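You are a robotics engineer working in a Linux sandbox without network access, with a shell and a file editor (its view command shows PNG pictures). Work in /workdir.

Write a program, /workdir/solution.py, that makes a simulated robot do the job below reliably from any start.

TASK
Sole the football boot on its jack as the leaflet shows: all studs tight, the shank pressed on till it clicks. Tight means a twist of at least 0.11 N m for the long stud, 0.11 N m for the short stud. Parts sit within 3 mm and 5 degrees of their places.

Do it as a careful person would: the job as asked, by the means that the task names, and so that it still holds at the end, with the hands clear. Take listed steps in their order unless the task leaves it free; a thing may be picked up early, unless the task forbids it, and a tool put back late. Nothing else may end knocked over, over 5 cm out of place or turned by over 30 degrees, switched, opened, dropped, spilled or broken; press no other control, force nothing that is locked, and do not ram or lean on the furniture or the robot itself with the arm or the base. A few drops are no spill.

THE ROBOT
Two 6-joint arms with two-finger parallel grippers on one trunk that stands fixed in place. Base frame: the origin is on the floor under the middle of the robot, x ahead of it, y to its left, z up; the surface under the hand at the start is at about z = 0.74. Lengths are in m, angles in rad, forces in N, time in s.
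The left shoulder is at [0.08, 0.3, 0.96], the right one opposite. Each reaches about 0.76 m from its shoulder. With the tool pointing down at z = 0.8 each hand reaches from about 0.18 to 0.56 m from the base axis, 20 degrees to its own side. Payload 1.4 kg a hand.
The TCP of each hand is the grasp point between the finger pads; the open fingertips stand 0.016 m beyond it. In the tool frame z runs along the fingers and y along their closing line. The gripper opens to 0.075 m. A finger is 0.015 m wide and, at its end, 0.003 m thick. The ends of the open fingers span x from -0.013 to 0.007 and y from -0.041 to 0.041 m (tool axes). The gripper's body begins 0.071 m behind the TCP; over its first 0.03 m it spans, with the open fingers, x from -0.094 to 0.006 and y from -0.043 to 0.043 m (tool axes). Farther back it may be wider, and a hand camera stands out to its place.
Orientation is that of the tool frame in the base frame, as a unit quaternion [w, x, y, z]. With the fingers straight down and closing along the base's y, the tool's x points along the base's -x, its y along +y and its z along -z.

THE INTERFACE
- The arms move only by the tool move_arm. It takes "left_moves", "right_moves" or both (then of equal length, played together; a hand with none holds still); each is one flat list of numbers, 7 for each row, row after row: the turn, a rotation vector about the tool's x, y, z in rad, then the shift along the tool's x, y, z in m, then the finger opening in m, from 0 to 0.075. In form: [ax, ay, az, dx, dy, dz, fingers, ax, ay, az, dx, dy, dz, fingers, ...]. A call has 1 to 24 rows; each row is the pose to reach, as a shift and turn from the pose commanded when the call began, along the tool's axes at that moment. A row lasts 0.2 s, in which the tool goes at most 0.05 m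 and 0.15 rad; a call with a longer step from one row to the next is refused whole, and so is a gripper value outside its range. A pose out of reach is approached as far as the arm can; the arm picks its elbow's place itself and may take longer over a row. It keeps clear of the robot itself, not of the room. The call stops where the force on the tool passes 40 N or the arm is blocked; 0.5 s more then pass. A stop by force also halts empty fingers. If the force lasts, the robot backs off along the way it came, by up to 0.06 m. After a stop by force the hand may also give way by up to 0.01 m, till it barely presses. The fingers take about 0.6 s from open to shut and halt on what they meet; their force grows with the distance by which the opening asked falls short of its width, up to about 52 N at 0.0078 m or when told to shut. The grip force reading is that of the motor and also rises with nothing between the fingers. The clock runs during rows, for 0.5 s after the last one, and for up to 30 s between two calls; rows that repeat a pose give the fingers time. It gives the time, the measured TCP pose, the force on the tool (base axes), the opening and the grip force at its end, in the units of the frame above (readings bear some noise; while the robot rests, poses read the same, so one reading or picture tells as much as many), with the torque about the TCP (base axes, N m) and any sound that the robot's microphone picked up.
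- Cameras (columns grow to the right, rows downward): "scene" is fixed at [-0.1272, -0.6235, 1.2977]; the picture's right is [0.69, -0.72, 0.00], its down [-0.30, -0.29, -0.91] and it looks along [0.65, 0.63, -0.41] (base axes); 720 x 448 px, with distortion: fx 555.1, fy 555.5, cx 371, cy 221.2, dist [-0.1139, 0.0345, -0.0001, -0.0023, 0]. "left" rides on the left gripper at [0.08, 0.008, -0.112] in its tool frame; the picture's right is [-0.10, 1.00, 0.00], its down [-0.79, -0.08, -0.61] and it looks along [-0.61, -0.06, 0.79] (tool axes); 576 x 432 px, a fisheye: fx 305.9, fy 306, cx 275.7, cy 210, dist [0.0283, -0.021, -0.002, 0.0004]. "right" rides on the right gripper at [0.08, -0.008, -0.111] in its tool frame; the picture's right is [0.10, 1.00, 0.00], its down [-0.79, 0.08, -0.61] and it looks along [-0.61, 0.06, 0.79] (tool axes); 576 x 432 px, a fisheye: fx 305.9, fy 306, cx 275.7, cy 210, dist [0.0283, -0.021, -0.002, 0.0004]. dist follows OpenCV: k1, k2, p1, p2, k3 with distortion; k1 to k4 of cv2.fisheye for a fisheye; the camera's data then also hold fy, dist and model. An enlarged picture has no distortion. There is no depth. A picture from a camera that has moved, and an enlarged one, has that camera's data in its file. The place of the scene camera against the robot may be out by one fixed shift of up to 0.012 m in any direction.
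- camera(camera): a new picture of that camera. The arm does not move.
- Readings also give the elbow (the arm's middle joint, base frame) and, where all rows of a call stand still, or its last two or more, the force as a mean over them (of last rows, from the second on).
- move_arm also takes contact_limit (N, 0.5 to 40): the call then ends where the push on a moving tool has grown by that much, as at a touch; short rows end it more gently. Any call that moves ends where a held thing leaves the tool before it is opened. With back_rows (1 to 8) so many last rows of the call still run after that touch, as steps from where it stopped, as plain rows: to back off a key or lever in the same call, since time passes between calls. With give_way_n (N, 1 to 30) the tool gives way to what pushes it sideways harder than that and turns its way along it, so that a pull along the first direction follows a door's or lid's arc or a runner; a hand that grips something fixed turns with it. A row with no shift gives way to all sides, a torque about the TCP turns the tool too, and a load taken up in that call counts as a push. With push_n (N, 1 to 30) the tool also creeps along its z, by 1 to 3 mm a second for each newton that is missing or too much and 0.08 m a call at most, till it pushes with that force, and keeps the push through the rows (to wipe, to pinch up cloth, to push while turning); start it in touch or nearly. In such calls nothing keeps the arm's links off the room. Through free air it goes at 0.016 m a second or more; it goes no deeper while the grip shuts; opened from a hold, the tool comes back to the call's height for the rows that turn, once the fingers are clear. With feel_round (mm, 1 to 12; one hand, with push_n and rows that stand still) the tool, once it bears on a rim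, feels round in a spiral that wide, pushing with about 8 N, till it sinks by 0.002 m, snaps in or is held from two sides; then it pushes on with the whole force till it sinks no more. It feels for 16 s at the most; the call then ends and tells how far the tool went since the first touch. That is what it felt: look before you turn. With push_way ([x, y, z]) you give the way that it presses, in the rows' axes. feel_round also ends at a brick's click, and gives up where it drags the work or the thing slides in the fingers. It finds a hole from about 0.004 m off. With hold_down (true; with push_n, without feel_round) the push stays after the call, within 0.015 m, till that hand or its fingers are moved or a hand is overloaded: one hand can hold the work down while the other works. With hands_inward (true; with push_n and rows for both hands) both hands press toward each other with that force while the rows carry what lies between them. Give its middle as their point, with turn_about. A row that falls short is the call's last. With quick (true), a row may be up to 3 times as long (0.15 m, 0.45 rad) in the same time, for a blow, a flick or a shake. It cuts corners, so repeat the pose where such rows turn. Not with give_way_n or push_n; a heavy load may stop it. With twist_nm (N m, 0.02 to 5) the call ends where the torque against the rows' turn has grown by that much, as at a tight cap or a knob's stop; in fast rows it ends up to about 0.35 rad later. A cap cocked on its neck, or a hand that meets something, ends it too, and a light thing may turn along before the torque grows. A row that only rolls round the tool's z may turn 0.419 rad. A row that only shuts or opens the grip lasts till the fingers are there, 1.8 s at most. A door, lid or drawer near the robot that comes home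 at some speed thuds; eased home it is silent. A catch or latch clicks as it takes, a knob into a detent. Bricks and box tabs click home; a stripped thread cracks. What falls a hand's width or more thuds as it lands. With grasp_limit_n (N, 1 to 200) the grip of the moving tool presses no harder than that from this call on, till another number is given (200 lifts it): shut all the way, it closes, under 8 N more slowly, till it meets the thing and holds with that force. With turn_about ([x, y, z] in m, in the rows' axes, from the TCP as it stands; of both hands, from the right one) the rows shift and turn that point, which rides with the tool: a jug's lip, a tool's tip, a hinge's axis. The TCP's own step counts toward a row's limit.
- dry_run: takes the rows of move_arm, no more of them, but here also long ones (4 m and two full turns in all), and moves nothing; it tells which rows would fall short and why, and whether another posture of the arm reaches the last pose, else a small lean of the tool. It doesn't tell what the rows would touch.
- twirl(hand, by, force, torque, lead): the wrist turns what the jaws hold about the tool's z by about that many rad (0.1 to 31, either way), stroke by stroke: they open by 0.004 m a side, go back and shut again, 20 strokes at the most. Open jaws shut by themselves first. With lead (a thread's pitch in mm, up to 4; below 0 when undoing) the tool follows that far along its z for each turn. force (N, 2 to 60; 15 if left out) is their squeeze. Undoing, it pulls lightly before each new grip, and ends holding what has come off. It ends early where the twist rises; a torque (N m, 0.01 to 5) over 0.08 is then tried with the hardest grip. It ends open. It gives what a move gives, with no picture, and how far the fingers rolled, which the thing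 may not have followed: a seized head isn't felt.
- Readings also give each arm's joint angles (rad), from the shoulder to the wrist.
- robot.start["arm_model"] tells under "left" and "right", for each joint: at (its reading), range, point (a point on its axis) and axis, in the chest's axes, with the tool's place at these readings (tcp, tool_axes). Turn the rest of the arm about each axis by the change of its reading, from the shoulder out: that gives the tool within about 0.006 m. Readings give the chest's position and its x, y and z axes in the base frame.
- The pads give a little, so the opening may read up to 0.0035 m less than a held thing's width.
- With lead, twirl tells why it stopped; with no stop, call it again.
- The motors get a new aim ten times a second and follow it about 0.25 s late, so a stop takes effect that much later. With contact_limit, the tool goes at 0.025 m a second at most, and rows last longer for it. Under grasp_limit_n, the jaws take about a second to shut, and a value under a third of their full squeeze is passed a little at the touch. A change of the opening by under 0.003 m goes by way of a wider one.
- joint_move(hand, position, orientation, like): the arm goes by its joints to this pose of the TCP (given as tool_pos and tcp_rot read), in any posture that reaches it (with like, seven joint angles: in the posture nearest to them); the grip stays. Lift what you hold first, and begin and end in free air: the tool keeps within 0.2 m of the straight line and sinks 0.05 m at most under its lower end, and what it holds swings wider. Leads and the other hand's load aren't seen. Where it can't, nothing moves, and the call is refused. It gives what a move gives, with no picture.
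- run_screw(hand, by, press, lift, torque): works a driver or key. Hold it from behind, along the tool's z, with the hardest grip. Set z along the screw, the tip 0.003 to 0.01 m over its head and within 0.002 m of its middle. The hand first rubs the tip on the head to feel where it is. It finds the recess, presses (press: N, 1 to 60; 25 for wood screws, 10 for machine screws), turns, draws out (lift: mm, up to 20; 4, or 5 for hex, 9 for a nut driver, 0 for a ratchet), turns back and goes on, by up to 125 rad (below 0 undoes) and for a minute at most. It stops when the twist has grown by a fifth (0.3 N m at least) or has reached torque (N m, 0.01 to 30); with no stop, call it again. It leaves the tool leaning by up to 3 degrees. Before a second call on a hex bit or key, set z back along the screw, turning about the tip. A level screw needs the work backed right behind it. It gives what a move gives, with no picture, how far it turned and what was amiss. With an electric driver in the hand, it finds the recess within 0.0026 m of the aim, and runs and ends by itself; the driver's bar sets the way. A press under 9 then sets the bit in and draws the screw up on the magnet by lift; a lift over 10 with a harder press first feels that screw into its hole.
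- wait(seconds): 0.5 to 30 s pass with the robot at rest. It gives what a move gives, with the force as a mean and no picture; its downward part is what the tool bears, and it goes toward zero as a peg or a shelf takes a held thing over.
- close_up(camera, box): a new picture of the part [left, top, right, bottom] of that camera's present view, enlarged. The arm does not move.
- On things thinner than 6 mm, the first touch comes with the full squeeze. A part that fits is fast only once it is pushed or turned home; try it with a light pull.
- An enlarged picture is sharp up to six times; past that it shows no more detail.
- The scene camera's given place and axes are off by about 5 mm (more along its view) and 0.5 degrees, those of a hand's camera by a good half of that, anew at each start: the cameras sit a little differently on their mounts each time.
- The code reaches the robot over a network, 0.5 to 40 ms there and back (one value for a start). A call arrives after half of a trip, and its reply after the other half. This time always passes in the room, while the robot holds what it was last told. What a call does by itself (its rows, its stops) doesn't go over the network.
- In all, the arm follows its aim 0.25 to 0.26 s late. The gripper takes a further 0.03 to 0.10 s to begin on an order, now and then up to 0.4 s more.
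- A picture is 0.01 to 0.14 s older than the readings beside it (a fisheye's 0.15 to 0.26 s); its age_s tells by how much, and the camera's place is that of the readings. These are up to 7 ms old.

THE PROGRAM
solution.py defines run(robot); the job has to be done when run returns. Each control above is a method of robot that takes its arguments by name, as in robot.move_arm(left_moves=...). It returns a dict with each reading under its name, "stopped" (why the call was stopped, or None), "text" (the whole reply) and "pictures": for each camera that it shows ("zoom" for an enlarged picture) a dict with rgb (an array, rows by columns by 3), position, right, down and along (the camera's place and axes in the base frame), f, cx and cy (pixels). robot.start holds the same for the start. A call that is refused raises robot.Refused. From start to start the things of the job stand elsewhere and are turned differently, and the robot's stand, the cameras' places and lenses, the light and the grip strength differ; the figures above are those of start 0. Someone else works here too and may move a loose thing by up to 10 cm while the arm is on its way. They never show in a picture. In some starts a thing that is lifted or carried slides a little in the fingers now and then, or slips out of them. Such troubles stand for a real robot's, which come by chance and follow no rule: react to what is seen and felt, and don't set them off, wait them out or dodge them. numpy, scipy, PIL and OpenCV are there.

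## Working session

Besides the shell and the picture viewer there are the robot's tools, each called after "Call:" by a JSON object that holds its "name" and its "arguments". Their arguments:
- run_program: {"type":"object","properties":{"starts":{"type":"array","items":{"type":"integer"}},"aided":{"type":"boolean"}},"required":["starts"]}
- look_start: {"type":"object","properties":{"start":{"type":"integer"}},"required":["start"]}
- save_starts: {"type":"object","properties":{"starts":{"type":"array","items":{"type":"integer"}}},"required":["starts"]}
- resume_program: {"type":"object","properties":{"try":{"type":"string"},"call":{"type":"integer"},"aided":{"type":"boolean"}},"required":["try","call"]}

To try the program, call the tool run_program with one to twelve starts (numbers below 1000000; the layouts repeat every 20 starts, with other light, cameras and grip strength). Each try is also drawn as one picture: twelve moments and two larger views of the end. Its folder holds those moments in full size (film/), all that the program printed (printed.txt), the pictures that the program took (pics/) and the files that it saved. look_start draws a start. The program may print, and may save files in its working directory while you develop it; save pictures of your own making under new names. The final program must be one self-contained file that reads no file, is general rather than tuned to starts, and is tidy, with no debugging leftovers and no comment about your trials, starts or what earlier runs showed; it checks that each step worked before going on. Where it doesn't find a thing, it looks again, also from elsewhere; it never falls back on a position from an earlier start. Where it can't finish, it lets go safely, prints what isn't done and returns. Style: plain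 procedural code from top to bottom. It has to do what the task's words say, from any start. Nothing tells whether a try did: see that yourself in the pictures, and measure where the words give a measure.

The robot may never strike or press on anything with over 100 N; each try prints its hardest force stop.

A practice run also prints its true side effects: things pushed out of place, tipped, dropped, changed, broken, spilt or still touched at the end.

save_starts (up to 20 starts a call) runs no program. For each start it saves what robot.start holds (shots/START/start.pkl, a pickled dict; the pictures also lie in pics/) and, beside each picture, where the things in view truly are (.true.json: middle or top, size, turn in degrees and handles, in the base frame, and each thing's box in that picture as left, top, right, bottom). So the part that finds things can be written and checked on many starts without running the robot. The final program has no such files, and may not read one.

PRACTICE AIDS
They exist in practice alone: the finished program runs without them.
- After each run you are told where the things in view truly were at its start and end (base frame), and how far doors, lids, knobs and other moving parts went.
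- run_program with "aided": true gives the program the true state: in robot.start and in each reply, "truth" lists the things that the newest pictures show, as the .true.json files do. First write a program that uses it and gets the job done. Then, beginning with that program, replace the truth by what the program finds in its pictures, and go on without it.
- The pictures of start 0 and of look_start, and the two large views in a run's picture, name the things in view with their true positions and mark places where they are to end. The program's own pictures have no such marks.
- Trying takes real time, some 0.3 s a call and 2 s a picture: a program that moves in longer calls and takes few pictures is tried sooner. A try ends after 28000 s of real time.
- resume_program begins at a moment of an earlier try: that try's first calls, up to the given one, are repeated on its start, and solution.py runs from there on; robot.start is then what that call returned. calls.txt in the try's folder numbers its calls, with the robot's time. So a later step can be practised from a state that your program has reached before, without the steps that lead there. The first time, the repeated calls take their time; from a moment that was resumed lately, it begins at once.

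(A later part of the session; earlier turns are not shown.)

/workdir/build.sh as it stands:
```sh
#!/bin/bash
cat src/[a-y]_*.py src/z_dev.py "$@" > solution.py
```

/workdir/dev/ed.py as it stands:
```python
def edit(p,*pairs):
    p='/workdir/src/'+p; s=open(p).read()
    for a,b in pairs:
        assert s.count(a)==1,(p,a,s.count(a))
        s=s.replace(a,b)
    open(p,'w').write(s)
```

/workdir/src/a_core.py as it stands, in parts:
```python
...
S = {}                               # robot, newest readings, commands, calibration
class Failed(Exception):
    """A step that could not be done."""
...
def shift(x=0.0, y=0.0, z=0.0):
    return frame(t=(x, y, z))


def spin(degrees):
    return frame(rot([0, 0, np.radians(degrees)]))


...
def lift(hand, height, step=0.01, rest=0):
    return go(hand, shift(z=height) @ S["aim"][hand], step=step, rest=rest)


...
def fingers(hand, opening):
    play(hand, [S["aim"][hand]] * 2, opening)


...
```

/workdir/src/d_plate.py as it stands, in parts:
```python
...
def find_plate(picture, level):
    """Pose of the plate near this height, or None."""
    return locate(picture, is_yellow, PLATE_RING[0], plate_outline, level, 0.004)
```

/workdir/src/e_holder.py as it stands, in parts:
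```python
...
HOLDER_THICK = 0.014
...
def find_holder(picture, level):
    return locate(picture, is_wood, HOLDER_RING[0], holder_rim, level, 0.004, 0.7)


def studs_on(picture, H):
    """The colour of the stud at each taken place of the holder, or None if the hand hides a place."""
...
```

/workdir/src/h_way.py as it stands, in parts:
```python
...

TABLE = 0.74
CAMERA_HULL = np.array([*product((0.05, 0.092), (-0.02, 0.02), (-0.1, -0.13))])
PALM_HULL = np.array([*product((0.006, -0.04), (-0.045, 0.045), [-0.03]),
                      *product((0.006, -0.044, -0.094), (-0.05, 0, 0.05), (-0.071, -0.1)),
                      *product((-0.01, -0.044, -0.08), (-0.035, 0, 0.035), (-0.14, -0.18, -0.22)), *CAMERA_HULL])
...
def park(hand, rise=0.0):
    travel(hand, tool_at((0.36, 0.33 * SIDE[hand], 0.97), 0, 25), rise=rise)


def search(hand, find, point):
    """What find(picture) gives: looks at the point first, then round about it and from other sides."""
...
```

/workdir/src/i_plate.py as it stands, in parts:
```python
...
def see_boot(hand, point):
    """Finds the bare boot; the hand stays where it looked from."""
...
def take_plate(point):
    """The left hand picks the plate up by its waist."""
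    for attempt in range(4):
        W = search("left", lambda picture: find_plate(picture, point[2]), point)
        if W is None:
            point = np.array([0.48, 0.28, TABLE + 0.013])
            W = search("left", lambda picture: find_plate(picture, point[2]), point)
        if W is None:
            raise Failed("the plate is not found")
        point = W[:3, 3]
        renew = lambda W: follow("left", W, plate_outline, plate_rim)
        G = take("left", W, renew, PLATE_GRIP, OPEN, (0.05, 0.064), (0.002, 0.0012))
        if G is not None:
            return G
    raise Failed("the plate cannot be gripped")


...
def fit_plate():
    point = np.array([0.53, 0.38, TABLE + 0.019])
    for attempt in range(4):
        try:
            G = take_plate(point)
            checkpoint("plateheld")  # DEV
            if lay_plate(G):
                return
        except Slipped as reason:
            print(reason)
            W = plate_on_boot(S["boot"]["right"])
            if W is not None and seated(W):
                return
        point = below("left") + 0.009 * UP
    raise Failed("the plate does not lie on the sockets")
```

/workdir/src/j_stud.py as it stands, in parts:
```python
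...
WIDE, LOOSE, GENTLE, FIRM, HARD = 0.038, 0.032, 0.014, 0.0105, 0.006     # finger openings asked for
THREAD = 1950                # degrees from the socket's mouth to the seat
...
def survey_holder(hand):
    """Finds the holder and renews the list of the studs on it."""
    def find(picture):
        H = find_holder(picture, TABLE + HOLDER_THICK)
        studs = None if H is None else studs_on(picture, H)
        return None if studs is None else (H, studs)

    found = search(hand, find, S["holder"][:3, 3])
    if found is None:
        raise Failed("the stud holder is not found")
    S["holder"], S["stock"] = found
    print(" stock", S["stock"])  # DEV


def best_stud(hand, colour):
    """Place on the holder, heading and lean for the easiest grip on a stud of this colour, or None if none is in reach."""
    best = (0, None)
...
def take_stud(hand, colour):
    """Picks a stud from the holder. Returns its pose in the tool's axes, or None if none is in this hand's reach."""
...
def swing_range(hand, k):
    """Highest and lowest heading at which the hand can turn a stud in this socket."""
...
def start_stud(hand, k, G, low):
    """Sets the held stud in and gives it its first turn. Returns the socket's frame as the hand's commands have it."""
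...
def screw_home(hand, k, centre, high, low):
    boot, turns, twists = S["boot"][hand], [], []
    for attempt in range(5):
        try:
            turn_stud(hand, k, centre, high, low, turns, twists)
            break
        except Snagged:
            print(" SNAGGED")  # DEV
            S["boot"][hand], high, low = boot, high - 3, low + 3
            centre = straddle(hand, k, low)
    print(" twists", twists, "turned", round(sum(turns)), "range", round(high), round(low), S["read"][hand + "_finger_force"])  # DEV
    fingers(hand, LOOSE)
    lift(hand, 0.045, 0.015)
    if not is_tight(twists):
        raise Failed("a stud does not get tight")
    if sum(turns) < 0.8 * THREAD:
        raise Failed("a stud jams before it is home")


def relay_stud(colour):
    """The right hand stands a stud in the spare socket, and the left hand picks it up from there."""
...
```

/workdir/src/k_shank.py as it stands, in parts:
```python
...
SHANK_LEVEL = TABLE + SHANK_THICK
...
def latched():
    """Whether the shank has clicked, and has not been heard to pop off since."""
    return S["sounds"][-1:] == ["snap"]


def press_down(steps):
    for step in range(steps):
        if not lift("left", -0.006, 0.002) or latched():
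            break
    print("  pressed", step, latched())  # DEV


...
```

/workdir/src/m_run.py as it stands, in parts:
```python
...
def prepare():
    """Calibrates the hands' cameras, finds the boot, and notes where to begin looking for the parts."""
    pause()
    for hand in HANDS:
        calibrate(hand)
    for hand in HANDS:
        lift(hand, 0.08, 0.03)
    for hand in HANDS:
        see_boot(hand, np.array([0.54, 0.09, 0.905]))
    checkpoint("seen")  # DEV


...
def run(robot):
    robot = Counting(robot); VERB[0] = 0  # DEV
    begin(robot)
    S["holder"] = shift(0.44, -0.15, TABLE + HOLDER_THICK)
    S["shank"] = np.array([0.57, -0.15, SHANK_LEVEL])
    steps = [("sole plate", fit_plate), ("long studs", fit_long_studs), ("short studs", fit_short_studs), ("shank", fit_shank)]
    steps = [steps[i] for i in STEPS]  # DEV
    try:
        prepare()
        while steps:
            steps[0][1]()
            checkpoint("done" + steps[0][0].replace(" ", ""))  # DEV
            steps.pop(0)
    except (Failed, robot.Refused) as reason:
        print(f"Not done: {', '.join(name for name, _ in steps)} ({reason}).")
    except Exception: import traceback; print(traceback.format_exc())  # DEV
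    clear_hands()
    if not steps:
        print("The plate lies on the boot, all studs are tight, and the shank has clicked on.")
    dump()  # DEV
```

View /workdir/runs/040_start100/film.png

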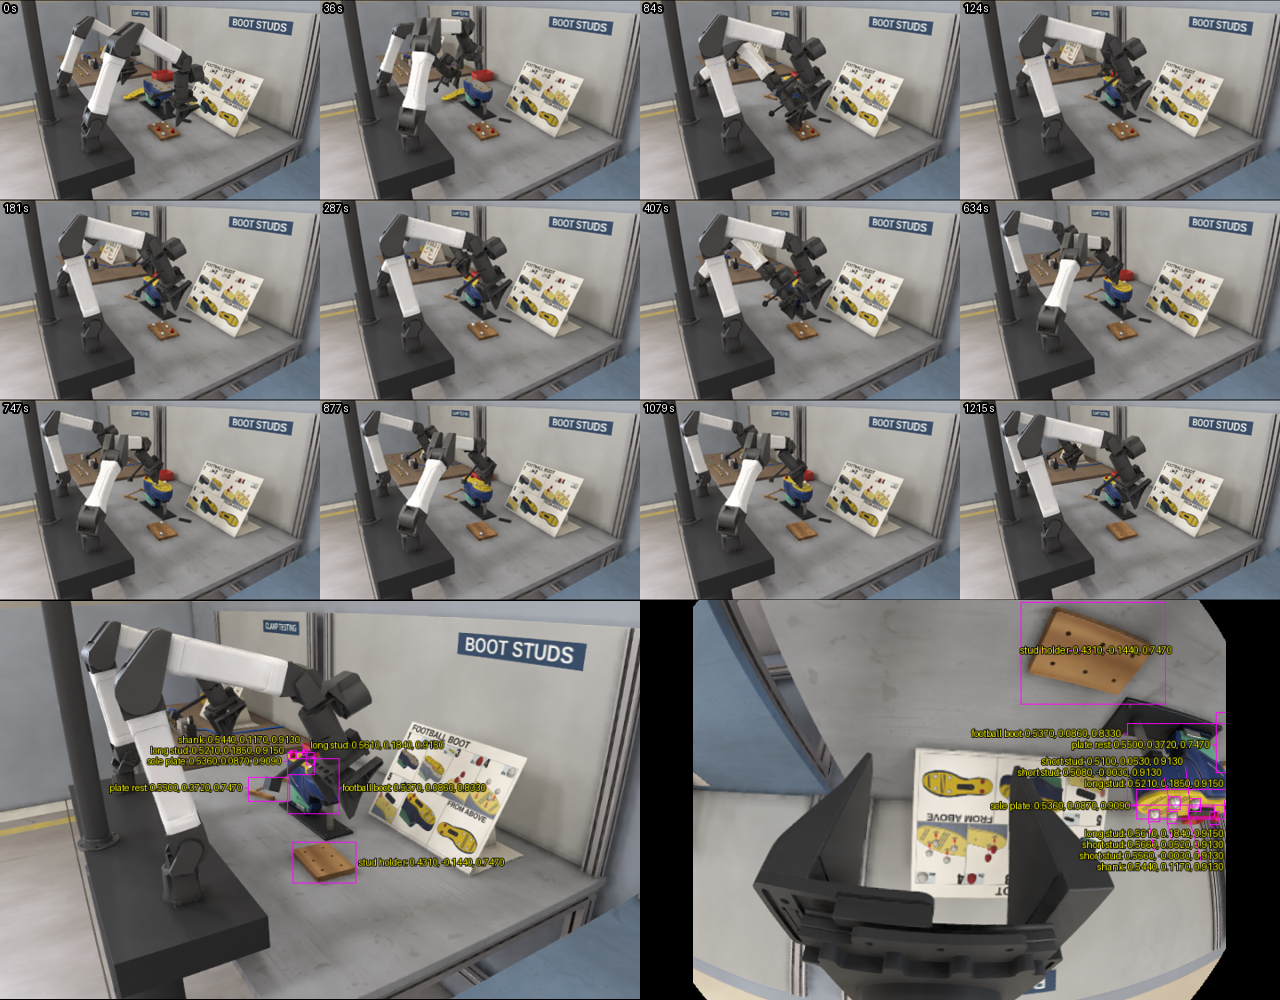

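```bash
cd /workdir; grep -h -B1 "slipped out" runs/0[123]*/printed.txt | grep -v "^--" | cut -c1-10,100-230 | head -20; echo; for d in runs/03[6-9]* runs/040*; do n=$(grep -c "locate plate_outline" $d/printed.txt); m=$(grep -c "locate holder" $d/printed.txt); s=$(grep -c "locate shank" $d/printed.txt); echo "$d plate $n holder $m shank $s"; done; python -c "import pyflakes" 2>&1
```

```text
l t=30.7 e.02, -0.02] w 0.0 39.6 stopped in row 6 (left hand): the held thing left the tool; the commanded pose is now the measured one
a part has
r t=904.7 03] w 0.0 44.5 heard: thud stopped in row 8 (right hand): the held thing left the tool; the commanded pose is now the measured one
Not done: 
l t=187.6 0.08, -0.05] w 0.0001 43.8 stops so far: 4, the hardest at 49 N stopped in row 6 (left hand): the force on the tool passed its limi
The left h

runs/036_start52 plate 12 holder 6 shank 0
runs/036_start63 plate 1 holder 4 shank 0
runs/036_start66 plate 1 holder 2 shank 0
runs/036_start71 plate 1 holder 7 shank 5
runs/037_start82 plate 1 holder 7 shank 2
runs/037_start84 plate 1 holder 7 shank 2
runs/037_start87 plate 1 holder 7 shank 4
runs/037_start89 plate 1 holder 7 shank 2
runs/038_start52 plate 1 holder 2 shank 2
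runs/038_start63 plate 1 holder 2 shank 2
runs/038_start66 plate 1 holder 2 shank 2
runs/038_start87 plate 1 holder 2 shank 3
runs/039_start83 plate 1 holder 7 shank 2
runs/039_start86 plate 1 holder 6 shank 0
runs/039_start92 plate 1 holder 7 shank 2
runs/039_start93 plate 1 holder 7 shank 2
runs/039_start94 plate 1 holder 7 shank 2
runs/039_start95 plate 9 holder 7 shank 3
runs/039_start96 plate 1 holder 7 shank 2
runs/039_start99 plate 1 holder 7 shank 2
runs/040_start100 plate 2 holder 7 shank 3
runs/040_start101 plate 1 holder 11 shank 2
runs/040_start102 plate 1 holder 7 shank 2
runs/040_start103 plate 3 holder 7 shank 2
runs/040_start104 plate 1 holder 7 shank 2
runs/040_start105 plate 1 holder 7 shank 2
runs/040_start106 plate 1 holder 7 shank 2
runs/040_start107 plate 1 holder 7 shank 2
runs/040_start108 plate 1 holder 7 shank 2
runs/040_start109 plate 1 holder 7 shank 2
runs/040_start110 plate 1 holder 7 shank 2
runs/040_start111 plate 1 holder 7 shank 3
Traceback (most recent call last):
  File "<string>", line 1, in <module>
    import pyflakes
ModuleNotFoundError: No module named 'pyflakes'
```

```bash
cd /workdir; grep -l "slipped out" runs/0*/printed.txt; grep -n -B12 -A3 "t=904.7" runs/0[123]*/printed.txt | cut -c1-260 | head -40; grep -n "locate holder\|stock\|checkpoint" runs/040_start101/printed.txt | cut -c1-200 | head -40
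```

```text
runs/033_start45/printed.txt
runs/033_start48/printed.txt
runs/034_start66/printed.txt
runs/040_start100/printed.txt
runs/040_start103/printed.txt
runs/033_start48/printed.txt-176-   end 87 [-0.5  0.7 -1.8 -4.9  2.7 -1.6]
runs/033_start48/printed.txt-177- twists [0.08, 0.06, 0.04, 0.1, 0.09, 0.04, 0.04, 0.0, 0.09, 0.03, 0.03, 0.07, 0.01, 0.03, -0.03, 0.05, 0.1, 0.04, 0.07, 0.06, 0.07, 0.25, 0.22] turned 2205 range 87 -11 strokes 26
runs/033_start48/printed.txt-178-== checkpoint home3 call 432 t 876.8 real 1747
runs/033_start48/printed.txt-179- locate holder_outline [ 468.4 -209.5  760. ] yaw 75.2 tilt [-2.9 -0.4] 0.83 1.0 0.0005520170242510738
runs/033_start48/printed.txt-180- stock [('silver', [0.493, -0.216]), ('silver', [0.431, -0.251])]
runs/033_start48/printed.txt-181-   miss [  0.3  -8.7 -44.5  50.   44.3  71.6]
runs/033_start48/printed.txt-182-   miss [ -7.    3.9 -11.  -54.1 -25.6 -74.5]
runs/033_start48/printed.txt-183-   miss [ 4.6  0.6 -9.6  5.5 13.3 -7.8]
runs/033_start48/printed.txt-184-   miss [ -1.5  -0.6 -12.9   3.1   3.7   0.5]
runs/033_start48/printed.txt-185-   miss [ 0.5 -0.5 -0.4 -5.2 -2.5 -0.8]
runs/033_start48/printed.txt-186-  on closing [-2.1  1.3 -0.3] [ 0.27  0.46 -0.43] 0.0139
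runs/033_start48/printed.txt-187-   miss [ -3.8  -1.7 -26.5 -19.    8.    1.4]
runs/033_start48/printed.txt:188:r t=904.7 err [ 1.6 -3.1 -6.2] lag [  4 -19  19 -18  -6   5] F [-2.2, -1.8, -0.6] T [0.0, -0.03, 0.03] w 0.0 44.5 heard: thud stopped in row 8 (right hand): the held thing left the tool; the commanded pose is now the measured o
runs/033_start48/printed.txt-189-Not done: short studs, shank (a part has slipped out of the right hand).
runs/033_start48/printed.txt-190-l t=908.1 err [-1.  -1.2  2.2] lag [ -5   4   5 -10  -5  -6] F [0.7, 0.7, -0.4] T [-0.02, -0.01, -0.01] w 0.0744 0.0 heard: thud, thud, thud
runs/033_start48/printed.txt-191-real time 1803
3:== checkpoint seen call 13 t 10.1 real 44
9:== checkpoint plateheld call 24 t 24.7 real 87
24:== checkpoint donesoleplate call 42 t 49.6 real 178
25: locate holder_rim [ 509.3 -199.7  753.1] yaw 89.2 tilt [ 1.  -0.3] 0.75 1.0 0.0004823272355491497
26: locate holder_rim [ 509.8 -197.2  753.8] yaw 89.4 tilt [0.6 0.1] 0.7 1.0 0.0005387630071238699
27: locate holder_rim [ 508.5 -199.4  752.4] yaw 89.5 tilt [ 1.1 -0.5] 0.78 0.99 0.0006130343637990483
28: locate holder_rim [ 509.2 -201.5  752.5] yaw 89.6 tilt [ 1.1 -0.4] 0.58 0.97 0.0008352494835850902
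29: locate holder_rim [ 509.3 -195.   754.1] yaw 89.3 tilt [ 0.6 -0.3] 0.75 1.0 0.00040060815257974945
30: stock {0: 'red', 1: 'silver', 2: 'silver', 3: 'silver', 4: 'red', 5: 'silver'}
31: locate holder_rim [ 512.1 -186.8  746.5] yaw 92.6 tilt [ 2.5 -1.3] 0.76 0.95 0.0005343197053720731
32: stock {0: 'red', 1: 'silver', 2: 'silver', 3: 'silver', 4: 'red', 5: 'silver'}
44:== checkpoint in0 call 81 t 111.2 real 358
57:== checkpoint home0 call 127 t 230.0 real 662
58: locate holder_rim [ 509.  -192.   753.6] yaw 88.9 tilt [ 1.1 -0.4] 0.84 1.0 0.00047377069336955604
59: stock {0: 'red', 1: 'silver', 2: 'silver', 3: 'silver', 5: 'silver'}
80:== checkpoint in1 call 180 t 307.0 real 861
90:== checkpoint home1 call 222 t 418.6 real 1094
91:== checkpoint donelongstuds call 222 t 418.6 real 1094
92: locate holder_rim [ 508.8 -185.9  746.8] yaw 90.8 tilt [ 2.5 -1.2] 0.8 0.98 0.0005312951148128076
93: stock {1: 'silver', 2: 'silver', 3: 'silver', 5: 'silver'}
104:== checkpoint in2 call 247 t 456.1 real 1194
115:== checkpoint home2 call 298 t 582.5 real 1463
116: locate holder_rim [ 506.9 -192.4  753.6] yaw 88.6 tilt [ 1.1 -0.2] 0.86 1.0 0.0004598503411046739
117: stock {1: 'silver', 2: 'silver', 3: 'silver'}
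130:== checkpoint in3 call 328 t 625.1 real 1568
141:== checkpoint home3 call 382 t 757.8 real 1849
142: locate holder_rim [ 505.1 -195.4  754.1] yaw 88.2 tilt [ 1.1 -0.2] 0.89 1.0 0.0004861019033686093
143: stock {2: 'silver', 3: 'silver'}
154:== checkpoint in4 call 407 t 793.1 real 1941
166:== checkpoint home4 call 465 t 940.1 real 2256
167: locate holder_rim [ 505.  -195.7  754.2] yaw 87.9 tilt [ 1.  -0.3] 0.93 1.0 0.0005024657246647585
168: stock {2: 'silver'}
181:== checkpoint in5 call 494 t 979.7 real 2362
191:== checkpoint home5 call 536 t 1102.5 real 2641
192:== checkpoint doneshortstuds call 536 t 1102.5 real 2641
199:== checkpoint shankright call 547 t 1118.3 real 2676
211:== checkpoint shankleft call 574 t 1161.8 real 2759
220:== checkpoint pegs call 583 t 1174.2 real 2792
224:== checkpoint doneshank call 590 t 1181.5 real 2816
```

```bash
cd /workdir; for d in runs/040*; do echo $d $(grep -m1 "locate plate_outline" $d/printed.txt | cut -c22-80) $(grep -m1 "locate shank" $d/printed.txt | cut -c22-60); done; ls runs/040_start100; head -30 runs/040_start100/calls.txt | cut -c1-150
```

```text
runs/040_start100 [554.7 379.1 760.7] yaw 25.4 tilt [ 0.6 -1.9] 0.86 1.0 0.0 [ 591.4 -115.2 738.8] yaw 123.6 tilt
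runs/040_start101 [455.6 352.9 757.7] yaw 0.6 tilt [3.4 0.1] 0.55 1.0 0.0006 [632.9 -91.4 748.7] yaw 80.6 tilt [0.2
runs/040_start102 [428. 383.9 760.2] yaw -28.0 tilt [-1.7 1.5] 0.53 1.0 0. [ 603.5 -206.5 743.7] yaw 93.8 tilt [
runs/040_start103 [417.9 369. 760.5] yaw -30.8 tilt [ 1.5 -2.5] 0.45 1.0 0. [ 526.2 -124.9 750.2] yaw 125.1 tilt
runs/040_start104 [608.8 358.1 773.6] yaw -9.2 tilt [-4.1 1. ] 0.72 0.95 0. [ 604.2 -186.5 746.6] yaw 83.8 tilt [
runs/040_start105 [535.6 348. 766.1] yaw 10.6 tilt [-2.6 0. ] 0.8 1.0 0.00 [ 588.9 -134.2 747.8] yaw 113.9 tilt
runs/040_start106 [581.6 429.8 759.5] yaw -5.6 tilt [ 1. -1.] 0.86 0.96 0.00 [ 599.5 -219.1 746.9] yaw 92.3 tilt [
runs/040_start107 [550.5 420.1 757. ] yaw 7.7 tilt [ 2. -0.7] 0.78 0.97 0.0 [ 600.2 -198. 747.7] yaw 83.2 tilt [
runs/040_start108 [655.5 346.7 754.5] yaw -13.0 tilt [1.6 0.3] 0.77 0.84 0.0 [ 615.8 -170.6 758.6] yaw 92.0 tilt [
runs/040_start109 [620.3 422. 763.3] yaw -9.7 tilt [-1.1 -0. ] 0.86 0.93 0. [ 574.3 -167.1 749.4] yaw 87.1 tilt [
runs/040_start110 [594.9 412.3 764.5] yaw -27.0 tilt [-1.9 1.6] 0.84 1.0 0. [ 606.4 -134.8 746.3] yaw 93.4 tilt [
runs/040_start111 [456.9 346.8 761.5] yaw 18.0 tilt [-0.5 1.1] 0.59 1.0 0.0 [ 584.7 -162. 750.8] yaw 118.5 tilt
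calls.txt
cp_donelongstuds.pkl
cp_doneshank.pkl
cp_doneshortstuds.pkl
cp_donesoleplate.pkl
cp_home0.pkl
cp_home1.pkl
cp_home2.pkl
cp_home3.pkl
cp_home4.pkl
cp_home5.pkl
cp_in0.pkl
cp_in1.pkl
cp_in2.pkl
cp_in3.pkl
cp_in4.pkl
cp_in5.pkl
cp_pegs.pkl
cp_plateheld.pkl
cp_seen.pkl
cp_shankleft.pkl
cp_shankright.pkl
film
film.png
log.pkl
pics
printed.txt
solution.py
1 1.1 s wait
2 1.1 s camera
3 1.1 s camera
4 3.0 s move_arm
5 3.0 s camera
6 3.3 s camera
7 3.3 s camera
8 4.6 s move_arm
9 5.8 s move_arm
10 8.5 s move_arm
11 8.5 s camera
12 8.6 s close_up
13 11.9 s move_arm
14 11.9 s camera
15 12.0 s close_up
16 15.0 s move_arm
17 15.0 s camera
18 17.7 s move_arm
19 17.8 s camera
20 20.5 s move_arm
21 20.6 s camera
22 23.3 s move_arm
23 23.3 s camera
24 25.2 s move_arm
25 25.2 s camera
26 26.9 s move_arm
27 29.2 s move_arm
28 29.2 s close_up
29 29.4 s camera
30 32.9 s move_arm
```

```bash
cd /workdir/dev; cat > e_.py <<'EOF'
from ed import edit
edit('j_stud.py',
('''    def find(picture):
        H = find_holder(picture, TABLE + HOLDER_THICK)
        studs = None if H is None else studs_on(picture, H)
        return None if studs is None else (H, studs)

    found = search(hand, find, S["holder"][:3, 3])
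    if found is None:
        raise Failed("the stud holder is not found")
    S["holder"], S["stock"] = found
    print(" stock", S["stock"])  # DEV
''','''    def find(picture):
        H = find_holder(picture, TABLE + HOLDER_THICK)
        if H is None:
            return None
        S["holder"] = H
        return studs_on(picture, H)

    for attempt in range(2):
        S["stock"] = search(hand, find, S["holder"][:3, 3])
        print(" stock", S["stock"])  # DEV
        if S["stock"] is not None:
            return
    raise Failed("the stud holder is not found")
'''),
('''    if sum(turns) < 0.8 * THREAD:
        raise Failed("a stud jams before it is home")
''','''    if sum(turns) < 0.8 * THREAD:
        raise Failed("a stud jams before it is home")
    print(f"Stud {k + 1} is tight: {max(twists):.2f} N m after {sum(turns) / 360:.1f} turns.")
'''))
edit('k_shank.py',
('''    for step in range(steps):
        if not lift("left", -0.006, 0.002) or latched():
            break
    print("  pressed", step, latched())  # DEV
''','''    for step in range(steps):
        if not lift("left", -0.006, 0.002) or latched():
            break
    print("  pressed", step, latched())  # DEV
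'''))
edit('m_run.py',
('''    """Calibrates the hands' cameras, finds the boot, and notes where to begin looking for the parts."""
''','''    """Calibrates the hands' cameras and finds the boot with each."""
'''),
('''see_boot(hand, np.array([0.54, 0.09, 0.905]))''','''see_boot(hand, np.array(FIRST_LOOK["boot"]))'''),
('''    S["holder"] = shift(0.44, -0.15, TABLE + HOLDER_THICK)
    S["shank"] = np.array([0.57, -0.15, SHANK_LEVEL])
''','''    S["holder"], S["shank"] = shift(*FIRST_LOOK["holder"]), np.array(FIRST_LOOK["shank"])
'''),
('except (Failed, robot.Refused) as reason:\n        print(f"Not','except (Failed, robot.Refused, np.linalg.LinAlgError) as reason:\n        print(f"Not'))
edit('h_way.py',
('''TABLE = 0.74
''','''TABLE = 0.74
FIRST_LOOK = {"boot": (0.54, 0.09, 0.905), "plate": (0.53, 0.38, 0.759),       # where each search begins
              "holder": (0.46, -0.18, 0.754), "shank": (0.57, -0.15, 0.748)}
'''))
edit('i_plate.py',
('''point = np.array([0.53, 0.38, TABLE + 0.019])''','''point = np.array(FIRST_LOOK["plate"])'''),
('''        if W is None:
            point = np.array([0.48, 0.28, TABLE + 0.013])
            W = search("left", lambda picture: find_plate(picture, point[2]), point)
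''','''        if W is None:                # it may lie on the table, between its rest and the boot
            point = np.array([0.48, 0.28, TABLE + 0.013])
            W = search("left", lambda picture: find_plate(picture, point[2]), point)
'''))
EOF
python e_.py; cat e20.py; cat e22.py; for d in ../runs/040*; do grep -m1 "locate holder" $d/printed.txt | cut -c1-60; done
```

```text
STEPS=[0,1,3]
def fit_long_studs():
    park("left"); survey_holder("right")
STEPS=[0,1,3]
_set_in=set_in
def set_in(hand,k,G,yaw):
    G,c=_set_in(hand,k,G,yaw)
    if k==SPARE:
        pressed=S["aim"][hand]@G@spin(-yaw)
        play(hand, swing(pressed,pressed,yaw,yaw-12,inv(G),4))
        aim=S['aim'][hand]
        fast=held_fast(hand); print('caught',fast)
        if not fast: go(hand,aim,step=0.004,rest=2)
    return G,c
_is_tight=is_tight; DONE=set()
def is_tight(twists):
    key='a' if len(twists)==4 else 'b' if np.count_nonzero(resistance(twists))==1 else None
    if key and key not in DONE:
        DONE.add(key); raise Snagged
    return _is_tight(twists)
def fit_long_studs():
    park("left"); survey_holder("right")
    G=relay_stud('red'); print('relayed',fmt(tool('left')@G),fmt(S['aim']['left']@G),width('left'))
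    high, low = swing_range('left', 0)
    centre = start_stud('left', 0, G, low)
    S["empty"].remove(0)
    screw_home('left', 0, centre, high, low)
def before_release(lined_up):
    VERB[0]=1
    go('left',shift(z=-0.016)@lined_up,step=0.008)
    for i in range(30):
        lift('left',0.003,0.003)
        if not latched(): break
    print('popped after',i,latched())
    go('left',shift(z=-0.006)@lined_up,step=0.004,rest=2)
    VERB[0]=0
 locate holder_rim [ 436.4 -157.5  748.3] yaw 88.7 tilt [2.6
 locate holder_rim [ 509.3 -199.7  753.1] yaw 89.2 tilt [ 1.
 locate holder_rim [ 451.  -204.3  750.2] yaw 86.9 tilt [ 2.
 locate holder_rim [ 421.9 -159.   754.6] yaw 89.7 tilt [ 1.
 locate holder_rim [ 407.1 -195.9  754.7] yaw 124.9 tilt [1.
 locate holder_rim [ 473.  -205.7  751.2] yaw 90.6 tilt [ 1.
 locate holder_rim [ 473.5 -161.4  753.6] yaw 59.5 tilt [ 0.
 locate holder_rim [ 469.6 -195.1  753. ] yaw 61.2 tilt [0.1
 locate holder_rim [ 482.5 -215.9  762.5] yaw 68.6 tilt [-3.
 locate holder_rim [ 472.7 -204.2  755.6] yaw 95.7 tilt [0.1
 locate holder_rim [ 512.1 -166.5  753.6] yaw 80.2 tilt [-0.
 locate holder_rim [ 435.4 -160.7  756.4] yaw 100.8 tilt [ 0
```

```bash
cd /workdir; cat > dev/e23.py <<'EOF'
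STEPS=[0,1,3]
_search=search; MOVED={}
def search(hand,find,point):
    import inspect
    who=inspect.stack()[1].function
    r=_search(hand,find,point)
    MOVED[who]=MOVED.get(who,0)+1
    rng=np.random.default_rng(int(S['read']['time_s']*1000)+int(1e4*S['boot']['left'][0,3]))
    a=rng.uniform(0,2*np.pi); d=rng.uniform(0.02,0.1)
    D=shift(d*np.cos(a),d*np.sin(a))
    if who=='take_plate' and MOVED[who]==1 and r is not None:
        print('MOVED plate',np.round(D[:2,3],3)); return D@r@spin(rng.uniform(-15,15))
    if who=='take_shank' and MOVED[who]==1 and r is not None:
        D[0,3]=-abs(D[0,3]); print('MOVED shank',np.round(D[:2,3],3)); return D@r@spin(rng.uniform(-15,15))
    if who=='survey_holder' and MOVED[who]==2:
        D[0,3]=-abs(D[0,3])*0.5; print('MOVED holder',np.round(D[:2,3],3)); S['holder']=D@S['holder']
    return r
def fit_long_studs():
    park("left"); survey_holder("right")
    park("right")
    G=take_stud("left","red") if best_stud("left","red") else None
    if G is None: G=relay_stud('red')
    high, low = swing_range('left', 0)
    centre = start_stud('left', 0, G, low)
    S["empty"].remove(0)
    fingers('left', LOOSE); lift('left', 0.045, 0.015)
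EOF
./build.sh dev/e23.py
```

```text
(no output)
```

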